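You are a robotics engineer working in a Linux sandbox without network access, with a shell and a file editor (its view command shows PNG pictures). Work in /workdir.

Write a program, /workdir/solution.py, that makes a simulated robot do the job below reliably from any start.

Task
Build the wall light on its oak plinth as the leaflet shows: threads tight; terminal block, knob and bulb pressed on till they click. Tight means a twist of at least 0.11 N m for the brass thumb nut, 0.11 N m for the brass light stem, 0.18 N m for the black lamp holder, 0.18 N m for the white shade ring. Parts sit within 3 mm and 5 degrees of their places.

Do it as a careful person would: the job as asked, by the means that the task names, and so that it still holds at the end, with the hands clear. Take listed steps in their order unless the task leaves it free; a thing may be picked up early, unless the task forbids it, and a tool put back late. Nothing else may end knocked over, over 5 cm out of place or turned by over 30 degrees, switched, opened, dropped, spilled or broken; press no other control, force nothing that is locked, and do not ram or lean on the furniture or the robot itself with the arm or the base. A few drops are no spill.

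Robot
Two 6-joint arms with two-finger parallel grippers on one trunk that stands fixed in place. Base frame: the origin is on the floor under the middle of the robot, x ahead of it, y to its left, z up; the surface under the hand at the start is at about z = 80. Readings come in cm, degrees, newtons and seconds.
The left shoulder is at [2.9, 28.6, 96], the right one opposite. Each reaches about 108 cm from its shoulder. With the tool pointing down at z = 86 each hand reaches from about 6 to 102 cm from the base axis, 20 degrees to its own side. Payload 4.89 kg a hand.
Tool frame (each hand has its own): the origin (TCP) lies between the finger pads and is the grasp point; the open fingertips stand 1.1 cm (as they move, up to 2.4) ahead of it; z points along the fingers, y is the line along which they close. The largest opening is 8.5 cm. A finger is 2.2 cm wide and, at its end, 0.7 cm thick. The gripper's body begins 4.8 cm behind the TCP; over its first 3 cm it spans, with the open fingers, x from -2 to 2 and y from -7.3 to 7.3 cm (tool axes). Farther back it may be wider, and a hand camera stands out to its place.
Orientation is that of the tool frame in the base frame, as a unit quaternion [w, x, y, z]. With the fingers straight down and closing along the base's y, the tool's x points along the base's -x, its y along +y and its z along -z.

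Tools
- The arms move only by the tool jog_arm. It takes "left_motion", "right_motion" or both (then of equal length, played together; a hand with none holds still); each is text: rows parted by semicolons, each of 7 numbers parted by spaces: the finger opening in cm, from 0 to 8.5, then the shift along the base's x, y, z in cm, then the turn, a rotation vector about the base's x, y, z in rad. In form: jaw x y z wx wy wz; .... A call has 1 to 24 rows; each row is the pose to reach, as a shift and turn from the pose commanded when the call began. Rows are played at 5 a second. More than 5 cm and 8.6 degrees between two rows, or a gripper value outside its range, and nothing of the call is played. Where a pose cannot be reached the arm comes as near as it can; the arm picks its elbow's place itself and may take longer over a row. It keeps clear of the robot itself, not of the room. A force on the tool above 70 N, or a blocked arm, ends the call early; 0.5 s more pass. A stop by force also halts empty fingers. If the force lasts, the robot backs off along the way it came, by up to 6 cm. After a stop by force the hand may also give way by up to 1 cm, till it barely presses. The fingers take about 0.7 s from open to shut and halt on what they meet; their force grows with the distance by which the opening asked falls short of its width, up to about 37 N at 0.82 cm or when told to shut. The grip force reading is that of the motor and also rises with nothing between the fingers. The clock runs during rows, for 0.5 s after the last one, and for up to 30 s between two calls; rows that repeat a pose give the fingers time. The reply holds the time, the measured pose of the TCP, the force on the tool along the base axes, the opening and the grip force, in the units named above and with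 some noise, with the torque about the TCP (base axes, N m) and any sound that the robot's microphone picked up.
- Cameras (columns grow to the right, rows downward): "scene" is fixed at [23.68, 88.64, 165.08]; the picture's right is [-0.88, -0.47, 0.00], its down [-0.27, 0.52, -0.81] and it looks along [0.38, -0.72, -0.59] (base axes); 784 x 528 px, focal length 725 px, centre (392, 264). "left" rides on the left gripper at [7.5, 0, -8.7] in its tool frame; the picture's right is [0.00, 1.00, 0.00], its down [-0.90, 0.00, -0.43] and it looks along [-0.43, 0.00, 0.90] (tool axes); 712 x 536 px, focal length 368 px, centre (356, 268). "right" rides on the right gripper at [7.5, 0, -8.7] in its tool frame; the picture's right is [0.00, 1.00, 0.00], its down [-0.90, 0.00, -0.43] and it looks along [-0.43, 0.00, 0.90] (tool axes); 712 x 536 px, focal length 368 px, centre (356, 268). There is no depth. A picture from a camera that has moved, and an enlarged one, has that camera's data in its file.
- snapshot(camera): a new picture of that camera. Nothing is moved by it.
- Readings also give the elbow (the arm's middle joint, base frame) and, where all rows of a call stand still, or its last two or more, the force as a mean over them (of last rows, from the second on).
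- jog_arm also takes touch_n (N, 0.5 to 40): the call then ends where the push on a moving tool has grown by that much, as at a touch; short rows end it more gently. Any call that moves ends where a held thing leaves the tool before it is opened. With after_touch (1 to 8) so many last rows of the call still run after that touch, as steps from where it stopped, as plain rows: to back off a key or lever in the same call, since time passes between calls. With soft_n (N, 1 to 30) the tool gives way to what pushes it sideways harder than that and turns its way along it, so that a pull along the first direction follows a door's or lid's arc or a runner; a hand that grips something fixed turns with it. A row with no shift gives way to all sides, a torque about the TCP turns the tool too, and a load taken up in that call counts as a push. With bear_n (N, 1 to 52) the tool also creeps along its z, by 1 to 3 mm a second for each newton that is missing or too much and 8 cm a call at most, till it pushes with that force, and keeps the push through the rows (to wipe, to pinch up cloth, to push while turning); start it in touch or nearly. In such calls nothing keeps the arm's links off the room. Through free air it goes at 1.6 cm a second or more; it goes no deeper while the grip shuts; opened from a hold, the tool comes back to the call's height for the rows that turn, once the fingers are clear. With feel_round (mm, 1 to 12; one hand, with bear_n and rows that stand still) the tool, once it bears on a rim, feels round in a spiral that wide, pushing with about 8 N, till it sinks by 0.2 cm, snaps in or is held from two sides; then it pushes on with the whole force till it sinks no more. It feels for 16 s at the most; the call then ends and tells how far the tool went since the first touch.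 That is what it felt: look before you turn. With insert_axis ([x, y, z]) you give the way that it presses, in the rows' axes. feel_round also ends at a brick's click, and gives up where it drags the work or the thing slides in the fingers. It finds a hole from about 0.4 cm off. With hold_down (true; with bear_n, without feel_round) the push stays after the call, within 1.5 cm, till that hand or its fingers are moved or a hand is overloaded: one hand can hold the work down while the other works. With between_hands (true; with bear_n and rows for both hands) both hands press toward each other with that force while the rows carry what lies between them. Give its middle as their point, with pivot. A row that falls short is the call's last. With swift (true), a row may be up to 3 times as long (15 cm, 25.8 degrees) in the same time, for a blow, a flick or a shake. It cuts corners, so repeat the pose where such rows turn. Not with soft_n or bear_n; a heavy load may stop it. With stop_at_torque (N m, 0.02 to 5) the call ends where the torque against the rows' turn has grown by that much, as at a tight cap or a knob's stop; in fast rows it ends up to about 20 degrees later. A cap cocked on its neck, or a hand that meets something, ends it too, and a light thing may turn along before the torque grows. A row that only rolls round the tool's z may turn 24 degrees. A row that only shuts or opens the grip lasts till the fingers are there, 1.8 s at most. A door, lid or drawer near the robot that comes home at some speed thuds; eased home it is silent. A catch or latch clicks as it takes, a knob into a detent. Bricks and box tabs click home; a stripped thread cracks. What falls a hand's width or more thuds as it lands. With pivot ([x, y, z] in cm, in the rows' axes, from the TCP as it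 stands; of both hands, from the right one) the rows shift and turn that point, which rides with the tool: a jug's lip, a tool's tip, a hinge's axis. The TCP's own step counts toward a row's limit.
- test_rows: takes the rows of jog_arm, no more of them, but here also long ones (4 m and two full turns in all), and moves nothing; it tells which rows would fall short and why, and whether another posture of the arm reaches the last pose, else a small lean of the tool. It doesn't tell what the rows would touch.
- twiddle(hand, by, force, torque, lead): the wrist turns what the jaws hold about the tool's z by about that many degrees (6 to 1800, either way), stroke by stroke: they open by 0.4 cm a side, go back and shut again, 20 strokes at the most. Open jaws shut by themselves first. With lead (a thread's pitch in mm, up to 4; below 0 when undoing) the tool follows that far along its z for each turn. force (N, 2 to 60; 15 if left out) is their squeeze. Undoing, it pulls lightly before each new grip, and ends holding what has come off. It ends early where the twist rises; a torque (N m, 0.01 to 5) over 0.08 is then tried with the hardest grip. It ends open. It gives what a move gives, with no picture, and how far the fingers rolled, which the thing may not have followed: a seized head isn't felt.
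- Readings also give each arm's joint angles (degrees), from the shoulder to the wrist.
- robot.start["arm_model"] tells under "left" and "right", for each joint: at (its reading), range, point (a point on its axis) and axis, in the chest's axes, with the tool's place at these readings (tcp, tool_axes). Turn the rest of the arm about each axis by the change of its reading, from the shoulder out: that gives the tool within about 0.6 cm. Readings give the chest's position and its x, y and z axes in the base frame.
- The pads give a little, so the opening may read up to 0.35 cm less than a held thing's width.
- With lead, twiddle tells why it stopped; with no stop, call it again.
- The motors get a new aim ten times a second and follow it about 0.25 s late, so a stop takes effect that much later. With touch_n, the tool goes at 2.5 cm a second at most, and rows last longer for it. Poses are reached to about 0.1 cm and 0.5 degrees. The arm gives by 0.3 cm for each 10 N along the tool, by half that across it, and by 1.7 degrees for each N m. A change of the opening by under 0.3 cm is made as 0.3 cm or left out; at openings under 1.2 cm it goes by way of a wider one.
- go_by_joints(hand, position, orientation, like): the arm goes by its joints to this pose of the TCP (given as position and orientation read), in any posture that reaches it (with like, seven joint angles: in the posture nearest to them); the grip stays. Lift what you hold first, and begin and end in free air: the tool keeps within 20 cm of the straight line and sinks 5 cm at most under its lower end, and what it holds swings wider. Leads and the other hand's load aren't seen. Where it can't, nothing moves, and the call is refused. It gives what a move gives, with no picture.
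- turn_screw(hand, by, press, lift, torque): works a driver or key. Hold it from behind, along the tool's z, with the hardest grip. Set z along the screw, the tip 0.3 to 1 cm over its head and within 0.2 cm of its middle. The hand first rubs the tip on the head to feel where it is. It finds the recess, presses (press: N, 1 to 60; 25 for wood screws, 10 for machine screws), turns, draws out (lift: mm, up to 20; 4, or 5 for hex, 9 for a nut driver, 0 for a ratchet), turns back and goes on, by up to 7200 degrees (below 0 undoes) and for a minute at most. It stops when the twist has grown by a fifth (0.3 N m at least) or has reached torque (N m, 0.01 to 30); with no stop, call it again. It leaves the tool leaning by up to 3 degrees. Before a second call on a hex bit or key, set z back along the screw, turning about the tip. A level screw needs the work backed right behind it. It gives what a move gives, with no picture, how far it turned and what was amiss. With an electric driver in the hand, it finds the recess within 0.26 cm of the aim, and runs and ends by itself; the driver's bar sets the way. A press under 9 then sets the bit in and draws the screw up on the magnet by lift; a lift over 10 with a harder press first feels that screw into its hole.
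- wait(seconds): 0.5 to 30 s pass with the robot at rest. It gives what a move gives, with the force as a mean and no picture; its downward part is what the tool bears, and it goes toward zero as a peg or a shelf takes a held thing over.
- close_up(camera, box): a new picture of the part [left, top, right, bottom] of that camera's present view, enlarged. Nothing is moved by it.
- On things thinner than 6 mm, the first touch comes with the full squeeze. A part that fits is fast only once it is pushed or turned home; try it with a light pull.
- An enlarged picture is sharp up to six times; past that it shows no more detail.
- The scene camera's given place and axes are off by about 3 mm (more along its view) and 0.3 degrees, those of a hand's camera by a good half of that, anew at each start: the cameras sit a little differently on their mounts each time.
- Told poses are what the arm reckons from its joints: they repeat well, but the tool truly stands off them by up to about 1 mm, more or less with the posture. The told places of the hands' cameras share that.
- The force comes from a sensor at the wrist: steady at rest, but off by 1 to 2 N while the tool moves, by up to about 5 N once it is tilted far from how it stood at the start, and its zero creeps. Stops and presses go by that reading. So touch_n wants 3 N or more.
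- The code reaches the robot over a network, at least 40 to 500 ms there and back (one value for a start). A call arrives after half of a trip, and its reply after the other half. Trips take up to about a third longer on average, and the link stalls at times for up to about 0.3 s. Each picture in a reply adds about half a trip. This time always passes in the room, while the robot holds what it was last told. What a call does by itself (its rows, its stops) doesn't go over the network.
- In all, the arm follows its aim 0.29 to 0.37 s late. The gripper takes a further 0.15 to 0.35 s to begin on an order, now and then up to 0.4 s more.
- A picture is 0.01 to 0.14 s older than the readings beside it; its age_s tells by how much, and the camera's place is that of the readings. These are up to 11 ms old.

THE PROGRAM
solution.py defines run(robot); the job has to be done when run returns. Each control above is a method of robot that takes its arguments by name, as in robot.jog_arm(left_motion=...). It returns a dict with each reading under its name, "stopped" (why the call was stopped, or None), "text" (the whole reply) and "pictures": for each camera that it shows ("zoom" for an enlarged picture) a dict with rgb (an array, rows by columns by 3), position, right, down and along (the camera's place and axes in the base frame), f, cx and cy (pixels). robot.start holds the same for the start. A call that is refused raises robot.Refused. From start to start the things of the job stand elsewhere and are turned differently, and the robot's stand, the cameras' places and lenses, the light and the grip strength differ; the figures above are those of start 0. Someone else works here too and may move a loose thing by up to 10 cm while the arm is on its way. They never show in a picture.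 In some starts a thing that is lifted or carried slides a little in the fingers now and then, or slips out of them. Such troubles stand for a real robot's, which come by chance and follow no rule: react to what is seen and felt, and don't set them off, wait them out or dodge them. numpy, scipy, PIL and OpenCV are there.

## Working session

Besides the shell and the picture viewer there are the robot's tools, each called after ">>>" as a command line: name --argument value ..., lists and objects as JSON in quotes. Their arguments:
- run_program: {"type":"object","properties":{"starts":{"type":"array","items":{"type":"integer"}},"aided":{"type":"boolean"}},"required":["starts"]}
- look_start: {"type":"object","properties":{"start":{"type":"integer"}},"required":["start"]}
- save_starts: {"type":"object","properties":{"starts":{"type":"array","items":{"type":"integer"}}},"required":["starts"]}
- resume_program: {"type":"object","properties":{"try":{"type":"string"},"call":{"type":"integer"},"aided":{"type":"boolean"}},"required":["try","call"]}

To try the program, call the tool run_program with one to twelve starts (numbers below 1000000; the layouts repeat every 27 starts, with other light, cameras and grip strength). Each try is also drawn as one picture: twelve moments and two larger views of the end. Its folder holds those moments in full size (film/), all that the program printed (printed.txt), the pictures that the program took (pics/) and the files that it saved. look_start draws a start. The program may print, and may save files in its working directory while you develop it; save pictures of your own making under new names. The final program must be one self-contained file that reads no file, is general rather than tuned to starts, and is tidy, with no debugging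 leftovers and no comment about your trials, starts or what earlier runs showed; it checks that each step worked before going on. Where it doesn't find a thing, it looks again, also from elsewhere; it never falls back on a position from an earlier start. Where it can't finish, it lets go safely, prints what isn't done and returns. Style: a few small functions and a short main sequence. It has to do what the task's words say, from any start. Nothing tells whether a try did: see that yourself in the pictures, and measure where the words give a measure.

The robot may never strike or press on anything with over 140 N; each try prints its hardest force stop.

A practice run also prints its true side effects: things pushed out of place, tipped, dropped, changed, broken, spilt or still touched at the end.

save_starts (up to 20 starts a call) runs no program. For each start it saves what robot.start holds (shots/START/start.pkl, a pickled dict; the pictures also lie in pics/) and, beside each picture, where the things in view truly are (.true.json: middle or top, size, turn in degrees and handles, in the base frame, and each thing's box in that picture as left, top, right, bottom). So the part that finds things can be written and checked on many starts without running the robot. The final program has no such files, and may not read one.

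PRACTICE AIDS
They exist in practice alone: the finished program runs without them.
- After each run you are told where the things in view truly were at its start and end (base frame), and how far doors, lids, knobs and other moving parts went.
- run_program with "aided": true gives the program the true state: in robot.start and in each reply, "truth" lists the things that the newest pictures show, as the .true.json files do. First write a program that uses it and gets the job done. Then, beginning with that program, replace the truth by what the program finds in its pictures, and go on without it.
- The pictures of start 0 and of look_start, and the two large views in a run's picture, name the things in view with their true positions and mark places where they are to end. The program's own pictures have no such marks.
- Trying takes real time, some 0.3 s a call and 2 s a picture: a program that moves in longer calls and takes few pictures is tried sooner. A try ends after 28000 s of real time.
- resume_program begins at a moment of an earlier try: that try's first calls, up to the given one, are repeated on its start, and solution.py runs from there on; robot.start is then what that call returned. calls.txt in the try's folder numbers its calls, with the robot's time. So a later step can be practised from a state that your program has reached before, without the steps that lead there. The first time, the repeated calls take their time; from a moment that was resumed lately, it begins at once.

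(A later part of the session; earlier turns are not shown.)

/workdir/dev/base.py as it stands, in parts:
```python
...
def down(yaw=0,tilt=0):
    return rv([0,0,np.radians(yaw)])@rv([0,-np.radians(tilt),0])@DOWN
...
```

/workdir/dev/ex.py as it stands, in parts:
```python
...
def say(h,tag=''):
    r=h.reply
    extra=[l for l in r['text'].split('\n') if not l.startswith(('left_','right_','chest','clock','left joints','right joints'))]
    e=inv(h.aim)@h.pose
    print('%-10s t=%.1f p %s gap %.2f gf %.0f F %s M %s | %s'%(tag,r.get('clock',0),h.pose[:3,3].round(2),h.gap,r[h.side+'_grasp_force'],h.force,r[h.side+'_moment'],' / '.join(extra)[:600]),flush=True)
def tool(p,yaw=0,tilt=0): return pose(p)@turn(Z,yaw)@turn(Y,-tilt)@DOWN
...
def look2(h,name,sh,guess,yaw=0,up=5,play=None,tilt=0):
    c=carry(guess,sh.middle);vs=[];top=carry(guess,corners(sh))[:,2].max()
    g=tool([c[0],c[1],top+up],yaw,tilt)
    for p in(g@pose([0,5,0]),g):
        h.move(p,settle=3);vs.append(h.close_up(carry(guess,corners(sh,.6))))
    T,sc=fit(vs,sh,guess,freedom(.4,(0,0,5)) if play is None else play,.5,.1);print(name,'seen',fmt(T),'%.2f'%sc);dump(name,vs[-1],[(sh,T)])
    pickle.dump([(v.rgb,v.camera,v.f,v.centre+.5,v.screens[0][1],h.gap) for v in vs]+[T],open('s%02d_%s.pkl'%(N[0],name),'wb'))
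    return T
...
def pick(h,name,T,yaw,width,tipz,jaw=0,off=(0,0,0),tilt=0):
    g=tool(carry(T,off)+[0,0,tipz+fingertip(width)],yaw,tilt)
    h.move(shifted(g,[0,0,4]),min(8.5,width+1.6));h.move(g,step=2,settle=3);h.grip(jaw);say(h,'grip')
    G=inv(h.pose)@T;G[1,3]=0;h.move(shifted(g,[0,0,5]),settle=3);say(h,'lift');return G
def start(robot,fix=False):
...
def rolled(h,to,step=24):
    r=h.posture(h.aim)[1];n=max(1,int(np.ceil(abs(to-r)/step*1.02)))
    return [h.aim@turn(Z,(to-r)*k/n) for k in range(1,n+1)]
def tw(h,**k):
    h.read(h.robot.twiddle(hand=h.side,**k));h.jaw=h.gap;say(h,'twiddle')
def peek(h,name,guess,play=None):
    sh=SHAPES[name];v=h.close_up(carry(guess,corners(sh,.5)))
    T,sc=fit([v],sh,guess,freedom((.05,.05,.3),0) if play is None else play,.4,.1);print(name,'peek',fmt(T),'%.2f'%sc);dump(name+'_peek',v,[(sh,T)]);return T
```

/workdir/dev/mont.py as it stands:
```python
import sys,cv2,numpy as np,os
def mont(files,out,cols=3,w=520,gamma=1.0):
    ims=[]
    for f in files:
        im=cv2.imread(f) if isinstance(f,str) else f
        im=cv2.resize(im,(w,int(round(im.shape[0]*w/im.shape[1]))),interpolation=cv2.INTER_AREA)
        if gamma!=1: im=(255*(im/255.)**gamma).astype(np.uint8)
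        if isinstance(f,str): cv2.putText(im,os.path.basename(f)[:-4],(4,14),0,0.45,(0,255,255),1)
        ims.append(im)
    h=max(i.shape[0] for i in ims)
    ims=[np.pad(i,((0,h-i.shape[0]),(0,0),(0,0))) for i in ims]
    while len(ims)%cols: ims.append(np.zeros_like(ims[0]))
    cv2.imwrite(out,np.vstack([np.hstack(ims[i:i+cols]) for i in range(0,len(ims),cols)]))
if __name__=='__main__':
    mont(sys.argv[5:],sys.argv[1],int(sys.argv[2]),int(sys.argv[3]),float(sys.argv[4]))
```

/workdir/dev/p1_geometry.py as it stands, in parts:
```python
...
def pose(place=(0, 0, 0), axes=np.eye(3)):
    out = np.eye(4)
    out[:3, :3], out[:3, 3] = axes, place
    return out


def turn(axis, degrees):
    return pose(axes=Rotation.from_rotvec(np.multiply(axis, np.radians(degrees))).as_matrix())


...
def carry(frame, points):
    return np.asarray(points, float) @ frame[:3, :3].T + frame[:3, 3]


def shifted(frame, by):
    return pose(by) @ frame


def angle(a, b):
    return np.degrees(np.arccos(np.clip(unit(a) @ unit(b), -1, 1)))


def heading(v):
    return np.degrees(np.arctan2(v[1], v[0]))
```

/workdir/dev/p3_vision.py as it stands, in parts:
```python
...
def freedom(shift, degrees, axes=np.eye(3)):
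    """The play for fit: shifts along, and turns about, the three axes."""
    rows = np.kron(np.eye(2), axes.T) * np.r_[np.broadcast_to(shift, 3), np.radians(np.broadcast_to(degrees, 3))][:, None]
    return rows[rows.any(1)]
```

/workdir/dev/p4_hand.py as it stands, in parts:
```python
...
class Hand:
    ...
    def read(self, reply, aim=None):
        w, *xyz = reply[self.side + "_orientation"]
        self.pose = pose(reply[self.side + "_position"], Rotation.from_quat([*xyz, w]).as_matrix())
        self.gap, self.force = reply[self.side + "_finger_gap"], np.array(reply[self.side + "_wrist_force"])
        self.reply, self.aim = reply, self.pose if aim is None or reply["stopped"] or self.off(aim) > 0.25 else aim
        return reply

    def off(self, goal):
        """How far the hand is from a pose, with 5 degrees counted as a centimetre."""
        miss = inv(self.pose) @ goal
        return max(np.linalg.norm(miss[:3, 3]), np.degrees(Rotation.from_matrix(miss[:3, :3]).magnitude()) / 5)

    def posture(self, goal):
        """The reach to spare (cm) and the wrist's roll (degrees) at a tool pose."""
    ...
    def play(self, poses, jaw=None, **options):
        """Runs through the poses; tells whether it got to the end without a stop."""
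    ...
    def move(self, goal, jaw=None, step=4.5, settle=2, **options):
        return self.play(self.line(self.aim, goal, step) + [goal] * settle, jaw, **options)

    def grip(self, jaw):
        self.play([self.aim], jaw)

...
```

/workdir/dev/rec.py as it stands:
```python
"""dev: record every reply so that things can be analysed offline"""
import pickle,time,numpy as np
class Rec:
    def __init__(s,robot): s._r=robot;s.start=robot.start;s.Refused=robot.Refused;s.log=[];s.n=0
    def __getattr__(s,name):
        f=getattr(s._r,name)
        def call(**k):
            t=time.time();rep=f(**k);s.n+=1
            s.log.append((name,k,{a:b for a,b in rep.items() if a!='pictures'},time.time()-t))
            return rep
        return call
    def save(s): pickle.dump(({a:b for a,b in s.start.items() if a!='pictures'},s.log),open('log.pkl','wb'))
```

View /tmp/b.png

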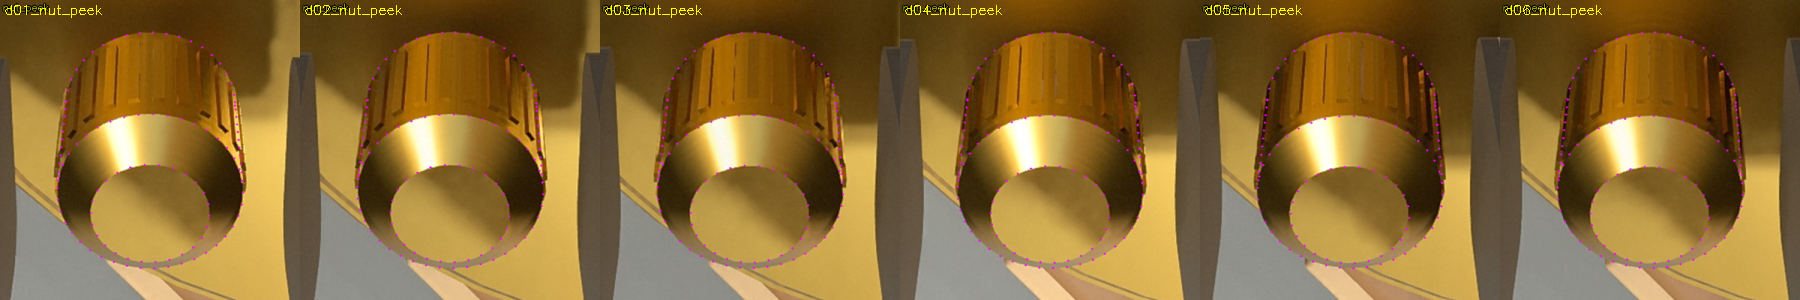

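```bash
cd /workdir
cat >> dev/ex.py <<'E'
import os
def slot(tag):
    for k in range(99):
        try: os.mkdir('/tmp/slot_%s_%d'%(tag,k));return k
        except FileExistsError: pass
def up(h,z):
    if h.aim[2,3]<z: h.move(shifted(h.aim,[0,0,z-h.aim[2,3]]),settle=0)
def over(h,goal,z,jaw=None):
    up(h,z);h.move(shifted(goal,[0,0,max(0,z-goal[2,3])]),jaw,settle=0)
def lookat(h,name,sh,guess,yaw=0,z=98,upz=5,play=None):
    over(h,tool(guess[:3,3],yaw),z,8.5);return look2(h,name,sh,guess,yaw,upz,freedom(.4,0) if play is None else play)
def seat(h,goal,z,hover=2,force=4):
    over(h,goal,z);h.move(shifted(goal,[0,0,hover]),settle=3);print('goal',goal[:3,3].round(2),'posture',np.round(h.posture(goal),1));say(h,'hover')
    h.move(shifted(goal,[0,0,-.2]),step=.2,settle=0,touch_n=3);say(h,'touch')
    h.play([h.aim]*6,bear_n=force);say(h,'bear')
def upright(T,yaw): return pose(T[:3,3])@turn(Z,yaw)
def strokes(h,name,G,width,n,step=24,stop=.05,bear=None,pitch=.1):
    T=h.pose@G
    for k in range(n):
        t=time.time();rows=rolled(h,160,step);r0=h.posture(h.aim)[1]
        if not bear: rows=[shifted(p,[0,0,-pitch*(160-r0)/360*(i+1)/len(rows)]) for i,p in enumerate(rows)]
        ok=h.play(rows,stop_at_torque=stop,**(dict(bear_n=bear) if bear else {}));say(h,'stroke');print('  roll %.0f real %.1f'%(h.posture(h.pose)[1],time.time()-t))
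        if not ok: return False
        h.grip(width+.7);h.play(rolled(h,-160)+rolled(h,-160)[-1:]);T=peek(h,name,upright(T,0))
        g=h.aim.copy();g[:3,3]=T[:3,3]+[0,0,G[2,3]];h.play([g]*2);h.grip(0);say(h,'shut');print('  real %.1f'%(time.time()-t))
    return True
def creep(h,n,deg,upto=9):
    for k in range(n):
        r=h.posture(h.aim)[1]
        if r+deg>168: 
            j=h.gap;h.grip(j+.7);h.play(rolled(h,-100));h.grip(0)
        h.play([h.aim@turn(Z,deg*(i+1)/2) for i in range(2)]+[h.aim@turn(Z,deg)]);say(h,'creep %.1f'%h.posture(h.pose)[1])
        if abs(h.reply[h.side+'_moment'][2])>upto or 'crack' in h.reply['text']: break
E
cat > /workdir/solution.py <<'E'
import sys;sys.path.insert(0,'/workdir/dev')
from ex import *
def run(robot):
    robot=Rec(robot)
    try: go(robot,slot('a'))
    finally: robot.save()
def go(robot,k):
    print('experiment',k,time.ctime(),os.getcwd())
    L,R=start(robot)
    R.move(tool([50,-40,105]))
    B=look2(L,'bracket',BRACKET,pose([81,-2.5,83.1])@turn(Z,90),0,5)
    T=look2(L,'rose',SHAPES['rose'],pose([86.5,13.5,80.9])@turn(Z,90),0,4)
    G=pick(L,'rose',T,0,2.4,2.75);seat(L,B@inv(G),93)
    L.grip(4)
    if k in(1,2):
        T=lookat(L,'nut',SHAPES['nut'],pose([62.8,27,80]),0,95)
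        G=pick(L,'nut',T,0,1.6,0.75)
        seat(L,B@pose([3.6,0,2.6])@turn(Z,-90)@inv(G),94)
        if k==1:
            strokes(L,'nut',G,1.6,10,pitch=.08);L.play([L.aim]*3);say(L,'still');creep(L,14,6)
        else:
            strokes(L,'nut',G,1.6,5,pitch=.08);L.grip(2.3);L.play(rolled(L,-40));tw(L,by=1080,lead=.8,torque=.16);L.grip(0);creep(L,6,3,.25)
        L.grip(2.4);peek(L,'nut',upright(L.pose@G,0));up(L,96);print(time.ctime());return
    up(L,96);L.move(tool([50,40,105]))
    S=lookat(R,'shaft',SHAFT,pose([81,-11.25,83.1]),90,98,6)
    T=lookat(R,'knob',SHAPES['knob'],pose([64.8,-4.4,80]),-30,95)
    G=pick(R,'knob',T,-30,2.8,.5);seat(R,upright(S,120)@pose([0,0,.35])@inv(G),92,2.2)
    for f in(8,12,16,20,25,30):
        R.play([R.aim]*6,bear_n=f);say(R,'bear %d'%f)
        if 'heard' in R.reply['text']: break
    R.grip(3.6);peek(R,'knob',upright(R.pose@G,0));up(R,96);R.move(tool([50,-40,105]))
    sh=SHAPES['stem'];guess=pose([62.1,-.1,80.9])@turn(Z,-76)@turn(Y,90)@pose([0,0,-3.35])
    L.move(tool([62,0,95],104),8.5);T=look2(L,'stem',sh,guess,104,5,freedom(.4,(0,0,4)))
    yaw=heading(T[:3,2])+180;g=tool(carry(T,[0,0,4.2]),yaw,20)@pose([0,0,-1.9])
    L.move(g@pose([0,0,-4]),3.4);L.move(g,step=2,settle=3);L.grip(0);say(L,'grip');G=inv(L.pose)@T
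    up(L,90);goal=tool([48,8,80],110,-70);foot=(goal@G)[:3,3];print('tilt',angle((goal@G)[:3,2],Z));goal=shifted(goal,np.array([48,8,80])-foot)
    seat(L,goal,90,1,3);L.grip(3.4);say(L,'open');L.move(L.aim@pose([0,0,-5]),step=2);up(L,96)
    T=lookat(L,'stem',sh,pose([48,8,80]),0,96,4)
    Rz=lookat(L,'rose',SHAPES['rose'],B,0,96,4)
    over(L,tool([48,8,90]),96,3.4);G=pick(L,'stem',T,0,1.8,3.6)
    seat(L,upright(Rz,0)@pose([0,0,4.1])@inv(G),98,2)
    strokes(L,'stem',G,1.8,10,12,bear=3);L.play([L.aim]*3);say(L,'still');creep(L,10,4,.16)
    L.grip(2.6);up(L,100);St=lookat(L,'stem',sh,upright(Rz,0)@pose([0,0,4.1]),0,99,4)
    T=lookat(L,'cup',SHAPES['cup'],pose([76.3,15,80.9]),90,99)
    G=pick(L,'cup',T,90,4.4,.3);seat(L,St@pose([0,0,5.5])@inv(G),100,2);L.grip(5.4);up(L,100);L.move(tool([50,40,105]))
    St=lookat(R,'stem',sh,St,0,101,4)
    T=lookat(R,'holder',SHAPES['holder'],pose([59.9,-11.2,80]),0,101,4)
    G=pick(R,'holder',T,0,2.8,2.8);seat(R,St@pose([0,0,5.7])@inv(G),102,2)
    strokes(R,'holder',G,2.8,10,12,bear=3);R.play([R.aim]*3);say(R,'still');creep(R,10,4,.24)
    R.grip(3.6);H=peek(R,'holder',upright(R.pose@G,0));up(R,102)
    T=lookat(R,'shade',SHAPES['shade'],pose([84.8,-25.7,80.9]),0,102,8)
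    R.move(tool([78,-25.7,92],90),2)
    G0=pick(R,'shade',T,90,.1,1.7,off=(-6.95,0,0));G=inv(R.pose)@shifted(T,[0,0,5]);print(G0,G)
    peek(R,'shade',R.pose@G,freedom(.2,(2,2,0)))
    seat(R,H@pose([0,0,2.5])@inv(G),104,3);R.grip(1.5);up(R,104)
    T=lookat(R,'ring',SHAPES['ring'],pose([68.2,-38.6,80]),60,104)
    G=pick(R,'ring',T,60,4.2,.3);seat(R,H@pose([0,0,2.7])@inv(G),104,2.6)
    strokes(R,'ring',G,4.2,10,12,bear=3);R.play([R.aim]*3);say(R,'still');creep(R,10,4,.24)
    R.grip(5);peek(R,'ring',upright(R.pose@G,0));up(R,104)
    T=lookat(R,'bulb',SHAPES['bulb'],pose([71.5,-25.2,80.9]),0,104,4)
    G=pick(R,'bulb',T,0,4.5,3.0);seat(R,H@pose([0,0,3.3])@inv(G),105,2)
    for f in(8,12,16,20,25,30):
        R.play([R.aim]*6,bear_n=f);say(R,'bear %d'%f)
        if 'heard' in R.reply['text']: break
    R.grip(5.5);peek(R,'bulb',upright(R.pose@G,0));up(R,107);R.move(tool([50,-40,107]));print(time.ctime())
E
cd dev; python3 - <<'E'
from ex import *
class H(Hand):
    def __init__(s,sign): s.sign=sign
L,R=H(1),H(-1)
print(L.posture(tool([62,-1,83],104,20)),L.posture(tool([48,10,85],110,-70)),R.posture(tool([81,-2.5,105])),L.posture(tool([81,-2.5,100])),R.posture(tool([81,-2.5,101])),R.posture(tool([84.8,-25.7,102])))
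E
```

```text
(np.float64(14.176027268364152), np.float64(-137.13315759096)) (np.float64(55.132741568889784), np.float64(-128.65247719472754)) (np.float64(0.8672714799259182), np.float64(18.678664753018687)) (np.float64(0.47511999284265016), np.float64(-21.8432418623969)) (np.float64(2.4262338475079304), np.float64(18.678664753018687)) (np.float64(6.0645755016241765), np.float64(2.1011038037287513))
```

>>> run_program --starts '[1,28,55]'

```text
start 1: the program ran to its end; ended at 160 s after 97 calls; force stops 0; side effects: none; picture: runs/011_start1/film.png
truly, at the start (base frame, cm): brass cover rose middle [86.5, 13.5, 83.4], turned -90.0 degrees; brass gallery cup middle [76.3, 15.0, 81.5], turned 18.0 degrees; green enamel shade middle [84.8, -25.7, 82.4], turned 77.0 degrees; lever terminal block middle [69.9, 16.9, 81.6], turned 66.0 degrees; brass thumb nut middle [83.5, 24.3, 81.7], turned 66.0 degrees; brass thumb nut middle [62.8, 27.0, 80.8], turned 47.0 degrees; black dimmer knob middle [64.8, -4.4, 80.8], turned 84.0 degrees; brass light stem middle [62.1, -0.1, 80.9], turned 14.0 degrees; black lamp holder middle [59.9, -11.2, 82.2], turned -144.0 degrees; white shade ring middle [68.2, -38.6, 80.6], turned -19.0 degrees; opal globe bulb middle [71.5, -25.2, 84.1], turned -90.0 degrees; drill driver chuck middle [88.7, 36.0, 100.7], turned to -0.0 degrees (shut 0.0, open 360.0)
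truly, at the end (base frame, cm): brass cover rose middle [80.9, -2.4, 85.6], turned -90.0 degrees; brass gallery cup middle [76.3, 15.0, 81.5], turned 18.0 degrees; green enamel shade middle [84.8, -25.7, 82.4], turned 77.0 degrees; lever terminal block middle [69.9, 16.9, 81.6], turned 66.0 degrees; brass thumb nut middle [83.5, 24.3, 81.7], turned 66.0 degrees; brass thumb nut middle [80.9, 1.2, 86.5], turned 18.0 degrees; black dimmer knob middle [64.8, -4.4, 80.8], turned 84.0 degrees; brass light stem middle [62.1, -0.1, 80.9], turned 14.0 degrees; black lamp holder middle [59.9, -11.2, 82.2], turned -144.0 degrees; white shade ring middle [68.2, -38.6, 80.6], turned -19.0 degrees; opal globe bulb middle [71.5, -25.2, 84.1], turned -90.0 degrees; oak light plinth middle [80.9, -4.9, 83.9], turned -90.0 degrees; wall light kit board middle [81.0, -5.0, 81.0], turned -90.0 degrees; wall light leaflet middle [108.0, -6.7, 93.3], turned -93.0 degrees; oak moulding middle [72.0, -49.0, 84.0], turned -90.0 degrees; drill driver chuck middle [88.7, 36.0, 100.7], turned to -0.0 degrees (shut 0.0, open 360.0)
truly, parts that move: drill driver chuck turns from 0 (shut) to 360 (open) degrees: -0 at the start, -0 to -0 on the way, -0 at the end; smoke detector test button slides from 0 (shut) to 4 (open) mm: -0 at the start, -0 to -0 on the way, -0 at the end; glue gun trigger slides from 0 (shut) to 12 (open) mm: -0 at the start, -0 to -0 on the way, -0 at the end; drill driver battery release button slides from 0 (shut) to 4 (open) mm: -0 at the start, -0 to -0 on the way, -0 at the end; drill driver trigger slides from 0 (shut) to 8 (open) mm: -0 at the start, -0 to -0 on the way, -0 at the end
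    t=114.8 p [80.84  1.19 89.01] gap 1.56 gf 38 F [ 0.5 -0.6  0.1] M [0.07, 0.04, -0.02] | 
  real 29.2
stroke     t=119.1 p [80.78  1.16 88.94] gap 1.56 gf 38 F [ 1.3 -2.6  0.7] M [-0.02, 0.03, 0.0] | 
  roll 160 real 14.7
nut peek p [80.851  1.172 85.729] tilt 0.0 dir 0 yaw 0.0 0.82
shut       t=126.4 p [80.79  1.21 88.91] gap 1.56 gf 39 F [0.6 0.6 0. ] M [-0.01, -0.02, 0.02] | 
  real 27.0
stroke     t=129.8 p [80.78  1.16 88.84] gap 1.56 gf 39 F [ 2.  -2.6  0.6] M [0.09, 0.04, 0.01] | 
  roll 160 real 12.2
nut peek p [80.839  1.181 85.631] tilt 0.0 dir 0 yaw 0.0 0.80
shut       t=137.1 p [80.8   1.21 88.85] gap 1.60 gf 38 F [0.9 0.4 0.1] M [0.04, 0.02, 0.01] | 
  real 24.5
stroke     t=138.6 p [80.88  1.19 88.86] gap 1.56 gf 39 F [ 0.2 -1.1 -0.2] M [-0.02, 0.04, -0.1] | stopped in row 5 (left hand): the torque grew by the amount asked; the commanded pose is now the measured one
  roll -94 real 5.1
still      t=139.8 p [80.88  1.19 88.86] gap 1.56 gf 39 F [ 0.4 -1.8  0.2] M [0.01, 0.04, -0.02] | 
creep -88.3 t=141.0 p [80.89  1.19 88.86] gap 1.56 gf 38 F [ 0.5 -0.9 -0.2] M [0.05, -0.05, 0.07] | 
creep -82.3 t=142.3 p [80.89  1.19 88.86] gap 1.56 gf 39 F [ 0.  -0.1  0.3] M [-0.03, 0.0, 0.11] | 
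creep -76.4 t=143.5 p [80.9   1.2  88.86] gap 1.56 gf 39 F [-0.1 -0.6  1.1] M [0.07, 0.05, 0.15] | 
creep -70.3 t=144.8 p [80.91  1.2  88.86] gap 1.60 gf 39 F [0.3 0.1 1.3] M [0.0, 0.1, 0.24] | 
creep -64.3 t=146.0 p [80.92  1.2  88.85] gap 1.60 gf 39 F [ 0.6 -0.2  0. ] M [0.07, 0.12, 0.17] | 
creep -58.4 t=147.2 p [80.93  1.2  88.85] gap 1.60 gf 39 F [-0.5 -0.6  0.5] M [0.08, 0.05, 0.12] | 
creep -52.1 t=148.5 p [80.94  1.21 88.83] gap 1.60 gf 38 F [ 2.3 -3.1  0.3] M [0.05, 0.06, 0.14] | 
creep -46.0 t=149.7 p [80.92  1.2  88.83] gap 1.56 gf 40 F [ 2.1 -2.  -0.3] M [-0.06, -0.03, 0.13] | 
creep -40.5 t=151.0 p [80.93  1.19 88.83] gap 1.60 gf 39 F [ 2.5 -2.9  0.3] M [0.06, 0.06, 0.1] | 
creep -34.3 t=152.2 p [80.92  1.19 88.83] gap 1.56 gf 39 F [ 1.9 -3.1  0.4] M [-0.07, -0.02, 0.2] | 
creep -28.4 t=153.4 p [80.9   1.18 88.83] gap 1.56 gf 39 F [ 1.8 -3.9  0.2] M [0.04, 0.0, 0.19] | 
creep -22.2 t=154.7 p [80.86  1.17 88.83] gap 1.60 gf 39 F [ 1.9 -3.5 -0.1] M [-0.03, -0.04, 0.17] | 
creep -16.1 t=155.9 p [80.84  1.17 88.83] gap 1.60 gf 39 F [-0.3 -0.2  1.4] M [-0.03, 0.06, 0.15] | 
creep -10.2 t=157.1 p [80.84  1.17 88.83] gap 1.60 gf 39 F [0.2 0.1 0.3] M [0.02, 0.04, 0.11] | 
nut peek p [80.906  1.155 85.597] tilt 0.0 dir 0 yaw 0.0 0.81
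Sat Dec 26 05:23:10 2026

start 28: the program crashed; ended at 263 s after 118 calls; force stops 0; side effects: wl stem is still touched; picture: runs/011_start28/film.png
truly, at the start (base frame, cm): brass cover rose middle [86.5, 13.5, 83.4], turned -90.0 degrees; brass gallery cup middle [76.3, 15.0, 81.5], turned 18.0 degrees; green enamel shade middle [84.8, -25.7, 82.4], turned 77.0 degrees; lever terminal block middle [69.9, 16.9, 81.6], turned 66.0 degrees; brass thumb nut middle [83.5, 24.3, 81.7], turned 66.0 degrees; brass thumb nut middle [62.8, 27.0, 80.8], turned 47.0 degrees; black dimmer knob middle [64.8, -4.4, 80.8], turned 84.0 degrees; brass light stem middle [62.1, -0.1, 80.9], turned 14.0 degrees; black lamp holder middle [59.9, -11.2, 82.2], turned -144.0 degrees; white shade ring middle [68.2, -38.6, 80.6], turned -19.0 degrees; opal globe bulb middle [71.5, -25.2, 84.1], turned -90.0 degrees; oak moulding middle [72.0, -49.0, 84.0], turned -90.0 degrees; green block battery middle [79.0, -43.0, 80.8], turned -90.0 degrees; smoke detector test button middle [84.8, -48.0, 83.4], slid to -0.0 (shut 0.0, open 0.4); grey block battery middle [89.0, -48.0, 83.9], turned -90.0 degrees; glue gun switch middle [80.0, -67.0, 94.9], turned to -8.0 degrees (shut -8.0, open 8.0)
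truly, at the end (base frame, cm): brass cover rose middle [80.9, -2.4, 85.6], turned -90.0 degrees; brass gallery cup middle [76.3, 15.0, 81.5], turned 18.0 degrees; green enamel shade middle [84.8, -25.7, 82.4], turned 77.0 degrees; lever terminal block middle [69.9, 16.9, 81.6], turned 66.0 degrees; brass thumb nut middle [83.5, 24.3, 81.7], turned 66.0 degrees; brass thumb nut middle [62.8, 27.0, 80.8], turned 47.0 degrees; black dimmer knob middle [81.0, -11.2, 84.3], turned -157.0 degrees; brass light stem middle [80.9, -2.4, 90.5], turned 88.0 degrees; black lamp holder middle [59.9, -11.2, 82.2], turned -144.0 degrees; white shade ring middle [68.2, -38.6, 80.6], turned -19.0 degrees; opal globe bulb middle [71.5, -25.2, 84.1], turned -90.0 degrees; oak light plinth middle [81.0, -5.0, 83.9], turned -90.0 degrees; wall light kit board middle [81.0, -5.0, 81.0], turned -90.0 degrees; wall light leaflet middle [108.0, -6.8, 93.3], turned -93.0 degrees; oak moulding middle [72.0, -49.0, 84.0], turned -90.0 degrees; green block battery middle [79.0, -43.0, 80.8], turned -90.0 degrees
truly, parts that move: smoke detector test button slides from 0 (shut) to 4 (open) mm: -0 at the start, -0 to -0 on the way, -0 at the end; glue gun switch turns from -8 (shut) to 8 (open) degrees: -8 at the start, -8 to -8 on the way, -8 at the end; drill driver chuck turns from 0 (shut) to 360 (open) degrees: -0 at the start, -0 to -0 on the way, -0 at the end; drill driver battery release button slides from 0 (shut) to 4 (open) mm: -0 at the start, -0 to -0 on the way, -0 at the end; drill driver trigger slides from 0 (shut) to 8 (open) mm: -0 at the start, -0 to -0 on the way, -0 at the end; laser level switch turns from -8 (shut) to 8 (open) degrees: -8 at the start, -8 to -8 on the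 way, -8 at the end; arbor press ram slides from 0 (shut) to 40 (open) mm: -0 at the start, -0 to -0 on the way, -0 at the end; fluted dowel slides from 0 (shut) to 25 (open) mm: 0 at the start, 0 to 0 on the way, 0 at the end
| 
stroke     t=188.0 p [81.1  -2.53 93.06] gap 1.80 gf 42 F [-3.4  1.6  2.4] M [0.03, 0.1, 0.03] | 
  roll 160 real 14.2
stem peek p [81.121 -2.462 87.272] tilt 0.0 dir 0 yaw 0.0 0.69
shut       t=198.3 p [81.16 -2.54 92.99] gap 1.76 gf 43 F [0.5 0.1 0.4] M [0.01, 0.04, 0.03] | 
  real 27.5
stroke     t=206.0 p [81.08 -2.53 92.89] gap 1.76 gf 43 F [0.5 0.7 2.8] M [-0.21, 0.06, 0.03] | 
  roll 160 real 18.7
stem peek p [81.    -2.481 87.177] tilt 0.0 dir 0 yaw 0.0 0.69
shut       t=215.8 p [81.11 -2.44 93.03] gap 1.80 gf 42 F [ 0.4 -0.3  0.1] M [0.01, 0.07, 0.0] | 
  real 34.6
stroke     t=225.4 p [81.03 -2.4  92.92] gap 1.76 gf 42 F [ 0.7 -0.4  2.7] M [0.08, 0.07, 0.04] | 
  roll 160 real 27.3
stem peek p [81.026 -2.354 87.032] tilt 0.0 dir 0 yaw 0.0 0.66
shut       t=235.9 p [81.06 -2.42 92.93] gap 1.80 gf 43 F [ 0.8  0.  -0.1] M [-0.02, 0.15, -0.01] | 
  real 40.6
stroke     t=246.9 p [81.01 -2.35 92.82] gap 1.80 gf 43 F [ 0.9 -0.2  3.3] M [0.05, 0.1, 0.03] | 
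  roll 160 real 31.9
stem peek p [80.958 -2.282 87.003] tilt 0.0 dir 0 yaw 0.0 0.67
shut       t=256.6 p [80.95 -2.34 92.67] gap 1.72 gf 43 F [ 1.1  0.7 -0.2] M [-0.04, 0.13, 0.03] | 
  real 46.4
Traceback (most recent call last):
  File "solution.py", line 5, in run
    try: go(robot,slot('a'))
         ~~^^^^^^^^^^^^^^^^^
  File "solution.py", line 42, in go
    strokes(L,'stem',G,1.8,10,12,bear=3);L.play([L.aim]*3);say(L,'still');creep(L,10,4,.16)
    ~~~~~~~^^^^^^^^^^^^^^^^^^^^^^^^^^^^^
  File "/workdir/dev/ex.py", line 71, in strokes
    ok=h.play(rows,stop_at_torque=stop,**(dict(bear_n=bear) if bear else {}));say(h,'stroke');print('  roll %.0f real %.1f'%(h.posture(h.pose)[1],time.time()-t))
  File "/workdir/dev/p4_hand.py", line 79, in play
    if self.read(self.robot.jog_arm(**{self.side + "_motion": text}, **options), batch[-1])["stopped"]:
                 ~~~~~~~~~~~~~~~~~~^^^^^^^^^^^^^^^^^^^^^^^^^^^^^^^^^^^^^^^^^^^^
  File "/workdir/dev/rec.py", line 8, in call
    t=time.time();rep=f(**k);s.n+=1
                      ~^^^^^
Refused: row 1 steps farther than a row can; nothing moved

start 55: the program ran to its end; ended at 138 s after 50 calls; force stops 0; side effects: none; picture: runs/011_start55/film.png
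truly, at the start (base frame, cm): brass cover rose middle [86.5, 13.5, 83.4], turned -90.0 degrees; brass gallery cup middle [76.3, 15.0, 81.5], turned 18.0 degrees; green enamel shade middle [84.8, -25.7, 82.4], turned 77.0 degrees; lever terminal block middle [69.9, 16.9, 81.6], turned 66.0 degrees; brass thumb nut middle [83.5, 24.3, 81.7], turned 66.0 degrees; brass thumb nut middle [62.8, 27.0, 80.8], turned 47.0 degrees; black dimmer knob middle [64.8, -4.4, 80.8], turned 84.0 degrees; brass light stem middle [62.1, -0.1, 80.9], turned 14.0 degrees; black lamp holder middle [59.9, -11.2, 82.2], turned -144.0 degrees; white shade ring middle [68.2, -38.6, 80.6], turned -19.0 degrees; opal globe bulb middle [71.5, -25.2, 84.1], turned -90.0 degrees; oak moulding middle [72.0, -49.0, 84.0], turned -90.0 degrees; drill driver chuck middle [88.7, 36.0, 100.7], turned to -0.0 degrees (shut 0.0, open 360.0); green block battery middle [79.0, -43.0, 80.8], turned -90.0 degrees; smoke detector test button middle [84.8, -48.0, 83.4], slid to -0.0 (shut 0.0, open 0.4); glue gun switch middle [80.0, -67.0, 94.9], turned to -8.0 degrees (shut -8.0, open 8.0)
truly, at the end (base frame, cm): brass cover rose middle [86.5, 13.5, 83.4], turned -90.0 degrees; brass gallery cup middle [76.3, 15.0, 81.5], turned 18.0 degrees; green enamel shade middle [84.8, -25.7, 82.4], turned 77.0 degrees; lever terminal block middle [69.9, 16.9, 81.6], turned 66.0 degrees; brass thumb nut middle [83.5, 24.3, 81.7], turned 66.0 degrees; brass thumb nut middle [81.0, 1.0, 86.8], turned -104.0 degrees; black dimmer knob middle [64.8, -4.4, 80.8], turned 84.0 degrees; brass light stem middle [62.1, -0.1, 80.9], turned 14.0 degrees; black lamp holder middle [59.9, -11.2, 82.2], turned -144.0 degrees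; white shade ring middle [68.2, -38.6, 80.6], turned -19.0 degrees; opal globe bulb middle [71.5, -25.2, 84.1], turned -90.0 degrees; oak light plinth middle [81.0, -5.1, 83.9], turned -90.0 degrees; wall light kit board middle [81.0, -5.0, 81.0], turned -90.0 degrees; wall light leaflet middle [108.0, -6.8, 93.3], turned -93.0 degrees; oak moulding middle [72.0, -49.0, 84.0], turned -90.0 degrees; drill driver chuck middle [88.7, 36.0, 100.7], turned to -0.0 degrees (shut 0.0, open 360.0)
truly, parts that move: drill driver chuck turns from 0 (shut) to 360 (open) degrees: -0 at the start, -0 to -0 on the way, -0 at the end; smoke detector test button slides from 0 (shut) to 4 (open) mm: -0 at the start, -0 to -0 on the way, -0 at the end; glue gun switch turns from -8 (shut) to 8 (open) degrees: -8 at the start, -8 to -8 on the way, -8 at the end; drill driver battery release button slides from 0 (shut) to 4 (open) mm: -0 at the start, -0 to -0 on the way, -0 at the end; drill driver trigger slides from 0 (shut) to 8 (open) mm: -0 at the start, -0 to -0 on the way, -0 at the end; laser level switch turns from -8 (shut) to 8 (open) degrees: -8 at the start, -8 to -8 on the way, -8 at the end
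76 13.421 80.921] tilt 0.0 dir 0 yaw 90.0 0.56
grip       t=17.1 p [86.56 13.44 86.09] gap 2.40 gf 32 F [0.4 0.8 0.7] M [-0.12, 0.11, 0.02] | 
lift       t=18.3 p [86.56 13.43 91.08] gap 0.00 gf 26 F [-0.6  0.5 -0.3] M [-0.07, -0.08, -0.02] | stopped in row 4 (left hand): the held thing left the tool; the commanded pose is now the measured one
goal [81.04 -2.57 88.31] posture [  3.8 -21.7]
hover      t=22.3 p [81.02 -2.58 90.33] gap 0.00 gf 25 F [-0.5  0.6  0.5] M [-0.1, -0.06, -0.01] | 
touch      t=25.5 p [81.01 -2.61 88.08] gap 0.00 gf 26 F [0.1 0.3 0.8] M [-0.06, 0.03, 0.0] | 
bear       t=27.4 p [81.04 -2.59 87.2 ] gap 0.00 gf 26 F [0.1 0.1 0.3] M [-0.02, 0.03, 0.01] | 
nut seen p [62.918 26.912 80.013] tilt 0.0 dir 0 yaw 0.0 0.83
grip       t=41.2 p [62.93 26.95 83.19] gap 1.60 gf 33 F [ 0.  -0.2  1. ] M [0.03, 0.0, 0.01] | 
lift       t=43.0 p [62.96 26.95 88.18] gap 1.60 gf 33 F [-0.8  0.3 -0.5] M [-0.02, -0.09, -0.04] | 
goal [81.07  1.02 88.92] posture [  5.3 -19.6]
hover      t=48.1 p [81.12  1.02 90.89] gap 1.60 gf 33 F [ 0.4  0.6 -0.1] M [-0.08, 0.08, 0.0] | 
touch      t=50.9 p [81.09  1.03 89.35] gap 1.56 gf 33 F [0.3 0.5 0.5] M [-0.07, 0.04, 0.0] | stopped in row 11 (left hand): the force on the tool changed by as much as was asked; the commanded pose now lies on the row's line, as far along as the tool got
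bear       t=52.9 p [81.09  1.03 89.36] gap 1.56 gf 33 F [0.2 0.1 2.7] M [0.03, 0.02, 0.0] | 
stroke     t=56.2 p [81.02  1.03 89.35] gap 1.56 gf 33 F [-0.5  0.6  0.6] M [-0.16, -0.04, 0.0] | stopped in row 7 (left hand): the torque grew by the amount asked; the commanded pose is now the measured one
  roll 112 real 7.5
twiddle    t=126.1 p [81.03  0.93 89.11] gap 2.44 gf 0 F [-0.2  0.4 -0.4] M [-0.07, -0.04, -0.01] | fingers rolled: 1080.0 / strokes: 7
creep 141.6 t=128.8 p [81.03  0.92 89.11] gap 1.56 gf 33 F [ 0.3  0.7 -0.2] M [-0.1, 0.08, 0.01] | 
creep 144.8 t=130.1 p [81.04  0.93 89.11] gap 1.56 gf 33 F [-0.1  0.7 -0.6] M [-0.13, 0.01, -0.01] | 
creep 147.6 t=131.5 p [81.04  0.93 89.11] gap 1.56 gf 33 F [ 0.3  0.3 -0.2] M [-0.05, 0.02, 0.01] | 
creep 150.9 t=132.9 p [81.04  0.93 89.11] gap 1.56 gf 33 F [-0.7  0.8 -0.3] M [-0.11, -0.09, 0.02] | 
creep 153.7 t=134.2 p [81.04  0.93 89.11] gap 1.56 gf 33 F [ 0.  -0.1 -0.3] M [-0.01, -0.01, -0.02] | 
creep 156.9 t=135.6 p [81.04  0.93 89.11] gap 1.56 gf 33 F [-0.5  0.9  0.5] M [-0.12, -0.07, 0.01] | 
nut peek p [81.002  0.952 85.949] tilt 0.0 dir 0 yaw 0.0 0.88
Sat Dec 26 05:21:55 2026
```

```bash
cd /workdir/runs; head -3 011_start1/printed.txt 011_start55/printed.txt| cut -c1-200; grep -v "^ *File\|^    " 011_start28/printed.txt | cut -c1-190 | head -75; cd 011_start28; python3 ../../dev/mont.py /tmp/b.png 7 270 1 d*.png
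```

```text
==> 011_start1/printed.txt <==
experiment 1 Sat Dec 26 05:18:06 2026 /workdir/runs/011_start1
cal 0.8341557557300597 [ 7.330e+00  7.000e-03 -8.625e+00]
cal 0.8495239607675201 [ 7.445 -0.112 -8.719]

==> 011_start55/printed.txt <==
experiment 2 Sat Dec 26 05:18:06 2026 /workdir/runs/011_start55
cal 0.7282111130032172 [ 7.495e+00  3.000e-03 -8.958e+00]
cal 0.8494977498709763 [ 7.442 -0.148 -8.711]
experiment 0 Sat Dec 26 05:18:05 2026 /workdir/runs/011_start28
cal 0.8407045336925494 [ 7.473  0.073 -8.573]
cal 0.6743185286388087 [ 7.484  0.037 -8.884]
bracket seen p [81.075 -2.484 83.076] tilt 0.0 dir 0 yaw 89.9 0.61
rose seen p [86.606 13.518 80.83 ] tilt 0.0 dir 0 yaw 89.5 0.51
grip       t=22.6 p [86.62 13.54 85.99] gap 2.40 gf 43 F [ 0.9  0.1 -0.6] M [-0.08, 0.12, 0.04] | 
lift       t=24.7 p [86.58 13.55 90.96] gap 2.40 gf 42 F [-0.2  0.2 -1.9] M [-0.02, -0.03, 0.01] | 
goal [81.09 -2.48 88.24] posture [  3.7 -22.2]
hover      t=29.7 p [81.07 -2.46 90.27] gap 2.40 gf 43 F [-0.4  0.  -1.9] M [-0.01, -0.06, 0.0] | 
touch      t=33.3 p [81.11 -2.48 88.19] gap 2.40 gf 43 F [ 0.2  0.  -0.6] M [-0.03, -0.05, 0.01] | stopped in row 12 (left hand): the force on the tool changed by as much as was asked; the c
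bear       t=35.7 p [81.11 -2.48 88.19] gap 2.40 gf 43 F [0.3 0.1 2.5] M [0.01, -0.03, -0.02] | 
shaft seen p [ 81.037 -11.137  82.992] tilt 0.0 dir 0 yaw 0.0 0.83
knob seen p [64.841 -4.422 79.999] tilt 0.0 dir 0 yaw 0.0 0.73
grip       t=72.3 p [64.92 -4.3  83.17] gap 2.76 gf 43 F [0.6 1.7 6.3] M [0.14, -0.02, 0.0] | 
lift       t=74.4 p [64.79 -4.49 87.59] gap 2.76 gf 43 F [-0.3 -0.2 -0.8] M [0.03, -0.04, -0.01] | 
goal [ 81.05 -11.13  86.51] posture [ 10.  -77.5]
hover      t=82.0 p [ 81.08 -11.14  88.66] gap 2.76 gf 43 F [-0.1 -0.2  0.6] M [0.05, -0.01, 0.0] | 
touch      t=85.5 p [ 81.04 -11.13  86.7 ] gap 2.76 gf 43 F [-0.5 -0.3  1. ] M [0.05, -0.04, 0.02] | stopped in row 13 (right hand): the force on the tool changed by as much as was asked; th
bear       t=87.7 p [ 81.05 -11.13  86.69] gap 2.76 gf 42 F [-0.4 -0.7  4.2] M [0.08, 0.04, 0.02] | 
bear 8     t=90.0 p [ 81.05 -11.12  86.68] gap 2.76 gf 42 F [-1.8 -1.1  7.9] M [0.07, 0.01, 0.01] | 
bear 12    t=92.4 p [ 81.06 -11.12  86.68] gap 2.76 gf 42 F [-2.5 -1.6 11.9] M [0.08, 0.06, 0.02] | 
bear 16    t=94.8 p [ 81.07 -11.12  86.67] gap 2.76 gf 43 F [-3.2 -1.6 15.3] M [0.03, 0.1, 0.01] | 
bear 20    t=97.0 p [ 81.07 -11.15  86.56] gap 2.76 gf 43 F [-5.7 -2.3 19. ] M [-0.03, 0.08, 0.19] | heard: snap
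knob peek p [ 81.079 -11.166  83.398] tilt 0.0 dir 0 yaw 0.0 0.86
stem seen p [61.308  3.411 80.649] tilt 90.0 dir -76 yaw -75.9 0.54
grip       t=121.8 p [62.53 -1.35 82.63] gap 1.76 gf 43 F [ 1.4 -1.3  8.5] M [-0.04, 0.05, 0.02] | 
tilt 0.2392621767143571
goal [47.36  9.85 84.92] posture [  55.6 -129. ]
hover      t=128.9 p [47.33  9.82 85.76] gap 1.76 gf 43 F [ 1.6 -1.  -0.9] M [0.02, 0.02, -0.14] | 
touch      t=131.5 p [47.34  9.79 84.7 ] gap 1.76 gf 43 F [ 2.7 -0.5  0.2] M [0.04, 0.05, -0.24] | stopped in row 7 (left hand): the force on the tool changed by as much as was asked; the co
bear       t=133.7 p [47.48  9.56 84.75] gap 1.76 gf 42 F [2.2 0.9 3.2] M [0.03, 0.0, -0.18] | 
open       t=135.8 p [47.49  9.56 84.75] gap 3.44 gf 0 F [ 2.  -0.7  0.1] M [0.03, 0.05, -0.21] | 
stem seen p [48.176  7.86  79.785] tilt 0.0 dir 0 yaw 0.0 0.60
rose seen p [81.118 -2.482 83.055] tilt 0.0 dir 0 yaw 89.9 0.50
grip       t=169.4 p [48.18  7.79 85.62] gap 1.80 gf 43 F [0.5 0.  0.2] M [0.02, 0.07, 0.01] | 
lift       t=171.5 p [48.12  7.79 90.6 ] gap 1.80 gf 43 F [ 0.3  0.  -1. ] M [0.0, 0.04, 0.0] | 
goal [81.12 -2.5  92.99] posture [  2.6 -22. ]
hover      t=177.4 p [81.11 -2.53 94.86] gap 1.80 gf 43 F [ 0.2  0.  -0.6] M [-0.01, 0.05, 0.02] | 
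touch      t=180.8 p [81.13 -2.51 93.15] gap 1.80 gf 43 F [0.4 0.8 0.7] M [-0.08, 0.06, 0.01] | stopped in row 12 (left hand): the force on the tool changed by as much as was asked; the comm
bear       t=183.0 p [81.14 -2.56 93.13] gap 1.80 gf 43 F [0.5 0.7 3.1] M [-0.11, 0.06, 0.01] | 
stroke     t=188.0 p [81.1  -2.53 93.06] gap 1.80 gf 42 F [-3.4  1.6  2.4] M [0.03, 0.1, 0.03] | 
  roll 160 real 14.2
stem peek p [81.121 -2.462 87.272] tilt 0.0 dir 0 yaw 0.0 0.69
shut       t=198.3 p [81.16 -2.54 92.99] gap 1.76 gf 43 F [0.5 0.1 0.4] M [0.01, 0.04, 0.03] | 
  real 27.5
stroke     t=206.0 p [81.08 -2.53 92.89] gap 1.76 gf 43 F [0.5 0.7 2.8] M [-0.21, 0.06, 0.03] | 
  roll 160 real 18.7
stem peek p [81.    -2.481 87.177] tilt 0.0 dir 0 yaw 0.0 0.69
shut       t=215.8 p [81.11 -2.44 93.03] gap 1.80 gf 42 F [ 0.4 -0.3  0.1] M [0.01, 0.07, 0.0] | 
  real 34.6
stroke     t=225.4 p [81.03 -2.4  92.92] gap 1.76 gf 42 F [ 0.7 -0.4  2.7] M [0.08, 0.07, 0.04] | 
  roll 160 real 27.3
stem peek p [81.026 -2.354 87.032] tilt 0.0 dir 0 yaw 0.0 0.66
shut       t=235.9 p [81.06 -2.42 92.93] gap 1.80 gf 43 F [ 0.8  0.  -0.1] M [-0.02, 0.15, -0.01] | 
  real 40.6
stroke     t=246.9 p [81.01 -2.35 92.82] gap 1.80 gf 43 F [ 0.9 -0.2  3.3] M [0.05, 0.1, 0.03] | 
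  roll 160 real 31.9
stem peek p [80.958 -2.282 87.003] tilt 0.0 dir 0 yaw 0.0 0.67
shut       t=256.6 p [80.95 -2.34 92.67] gap 1.72 gf 43 F [ 1.1  0.7 -0.2] M [-0.04, 0.13, 0.03] | 
  real 46.4
Traceback (most recent call last):
Refused: row 1 steps farther than a row can; nothing moved
```

View /tmp/b.png

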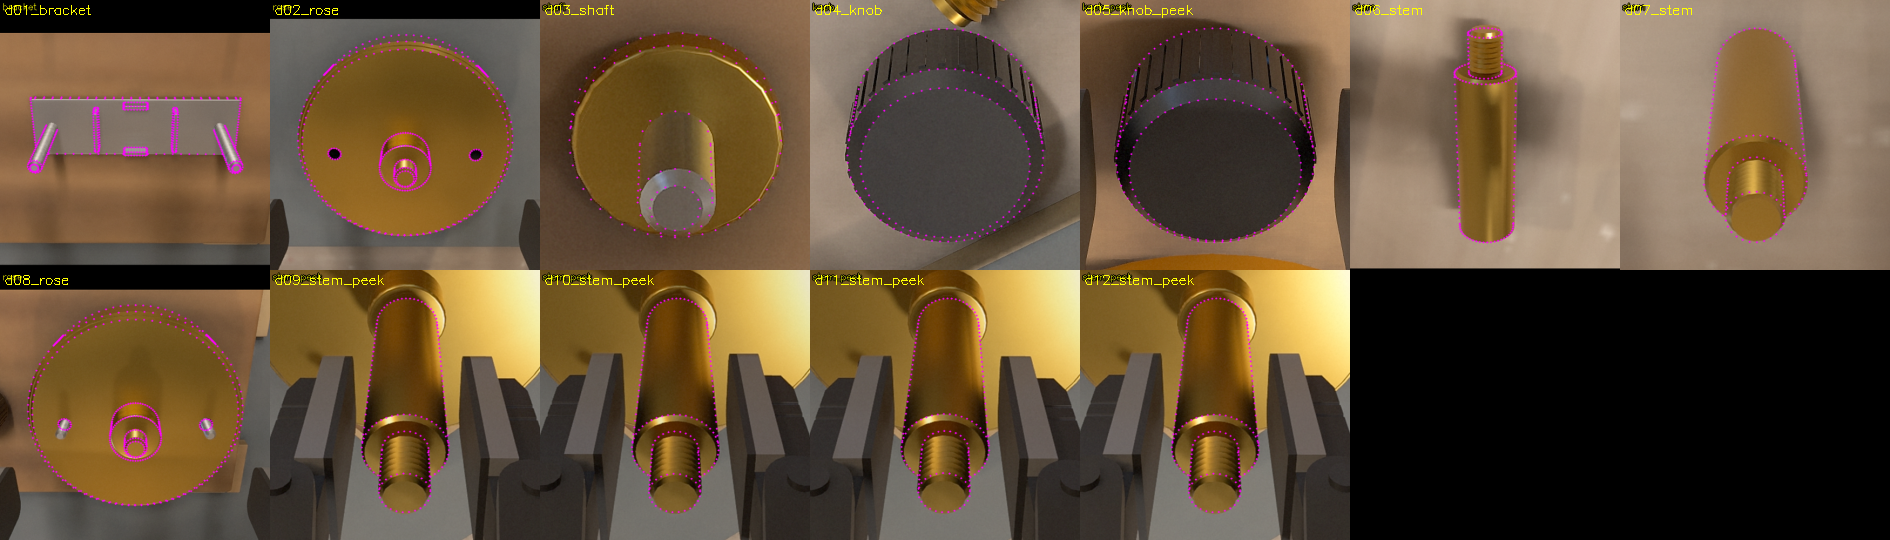

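```bash
cd /workdir
cd dev; python3 - <<'E'
s=open('p4_hand.py').read()
s=s.replace("self.off(aim) > 0.25","self.off(aim) > 0.1")
open('p4_hand.py','w').write(s)
s=open('ex.py').read()
a=s.index('def strokes');b=s.index('def creep')
s=s[:a]+'''def strokes(h,name,G,width,n,step=24,stop=.08,pitch=.1):
    T=h.pose@G;base=h.aim.copy()
    for k in range(n):
        t=time.time();r0=h.posture(h.aim)[1];m=int(np.ceil((160-r0)/step))+2
        inc=np.ones(m);inc[0]=inc[-1]=.35;inc[1]=inc[-2]=.7;an=np.cumsum(inc)/inc.sum()*(160-r0)
        rows=[shifted(h.aim@turn(Z,a),[0,0,-pitch*a/360]) for a in an]
        ok=h.play(rows,stop_at_torque=stop);say(h,'stroke');print('  roll %.0f real %.1f'%(h.posture(h.pose)[1],time.time()-t))
        if not ok:
            h.play([h.aim]*2);say(h,'still')
            if creep(h,5,6,.1): return False
        h.grip(width+.7);h.play(rolled(h,-160)+rolled(h,-160)[-1:]);T=peek(h,name,upright(T,0))
        g=base@turn(Z,-160-h.posture(base)[1]);g[2,3]=T[2,3]+G[2,3];h.play([g]*2);h.grip(0);say(h,'shut');print('  real %.1f'%(time.time()-t))
    return True
'''+s[b:]
s=s.replace("or 'crack' in h.reply['text']: break","or 'crack' in h.reply['text']: return True")
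open('ex.py','w').write(s)
s=open('../solution.py').read()
a=s.index("    if k in(1,2)");b=s.index("    sh=SHAPES['stem']")
s=s[:a]+"    up(L,96)\n"+s[b:]
s=s.replace("slot('a')","slot('b')").replace("pose([0,0,-1.9])","pose([0,0,-2.2])")
s=s.replace("strokes(L,'stem',G,1.8,10,12,bear=3);L.play([L.aim]*3);say(L,'still');creep(L,10,4,.16)","strokes(L,'stem',G,1.8,8);creep(L,8,6,9 if k else .16)")
s=s.replace("strokes(R,'holder',G,2.8,10,12,bear=3);R.play([R.aim]*3);say(R,'still');creep(R,10,4,.24)","strokes(R,'holder',G,2.8,8);creep(R,12,5,9 if k==1 else .25)")
s=s.replace("strokes(R,'ring',G,4.2,10,12,bear=3);R.play([R.aim]*3);say(R,'still');creep(R,10,4,.24)","strokes(R,'ring',G,4.2,8,pitch=.2);creep(R,16,5,9 if k==2 else .25)")
open('../solution.py','w').write(s)
E
cat ../solution.py | head -24
```

```text
import sys;sys.path.insert(0,'/workdir/dev')
from ex import *
def run(robot):
    robot=Rec(robot)
    try: go(robot,slot('b'))
    finally: robot.save()
def go(robot,k):
    print('experiment',k,time.ctime(),os.getcwd())
    L,R=start(robot)
    R.move(tool([50,-40,105]))
    B=look2(L,'bracket',BRACKET,pose([81,-2.5,83.1])@turn(Z,90),0,5)
    T=look2(L,'rose',SHAPES['rose'],pose([86.5,13.5,80.9])@turn(Z,90),0,4)
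    G=pick(L,'rose',T,0,2.4,2.75);seat(L,B@inv(G),93)
    L.grip(4)
    up(L,96)
    sh=SHAPES['stem'];guess=pose([62.1,-.1,80.9])@turn(Z,-76)@turn(Y,90)@pose([0,0,-3.35])
    L.move(tool([62,0,95],104),8.5);T=look2(L,'stem',sh,guess,104,5,freedom(.4,(0,0,4)))
    yaw=heading(T[:3,2])+180;g=tool(carry(T,[0,0,4.2]),yaw,20)@pose([0,0,-2.2])
    L.move(g@pose([0,0,-4]),3.4);L.move(g,step=2,settle=3);L.grip(0);say(L,'grip');G=inv(L.pose)@T
    up(L,90);goal=tool([48,8,80],110,-70);foot=(goal@G)[:3,3];print('tilt',angle((goal@G)[:3,2],Z));goal=shifted(goal,np.array([48,8,80])-foot)
    seat(L,goal,90,1,3);L.grip(3.4);say(L,'open');L.move(L.aim@pose([0,0,-5]),step=2);up(L,96)
    T=lookat(L,'stem',sh,pose([48,8,80]),0,96,4)
    Rz=lookat(L,'rose',SHAPES['rose'],B,0,96,4)
    over(L,tool([48,8,90]),96,3.4);G=pick(L,'stem',T,0,1.8,3.6)
```

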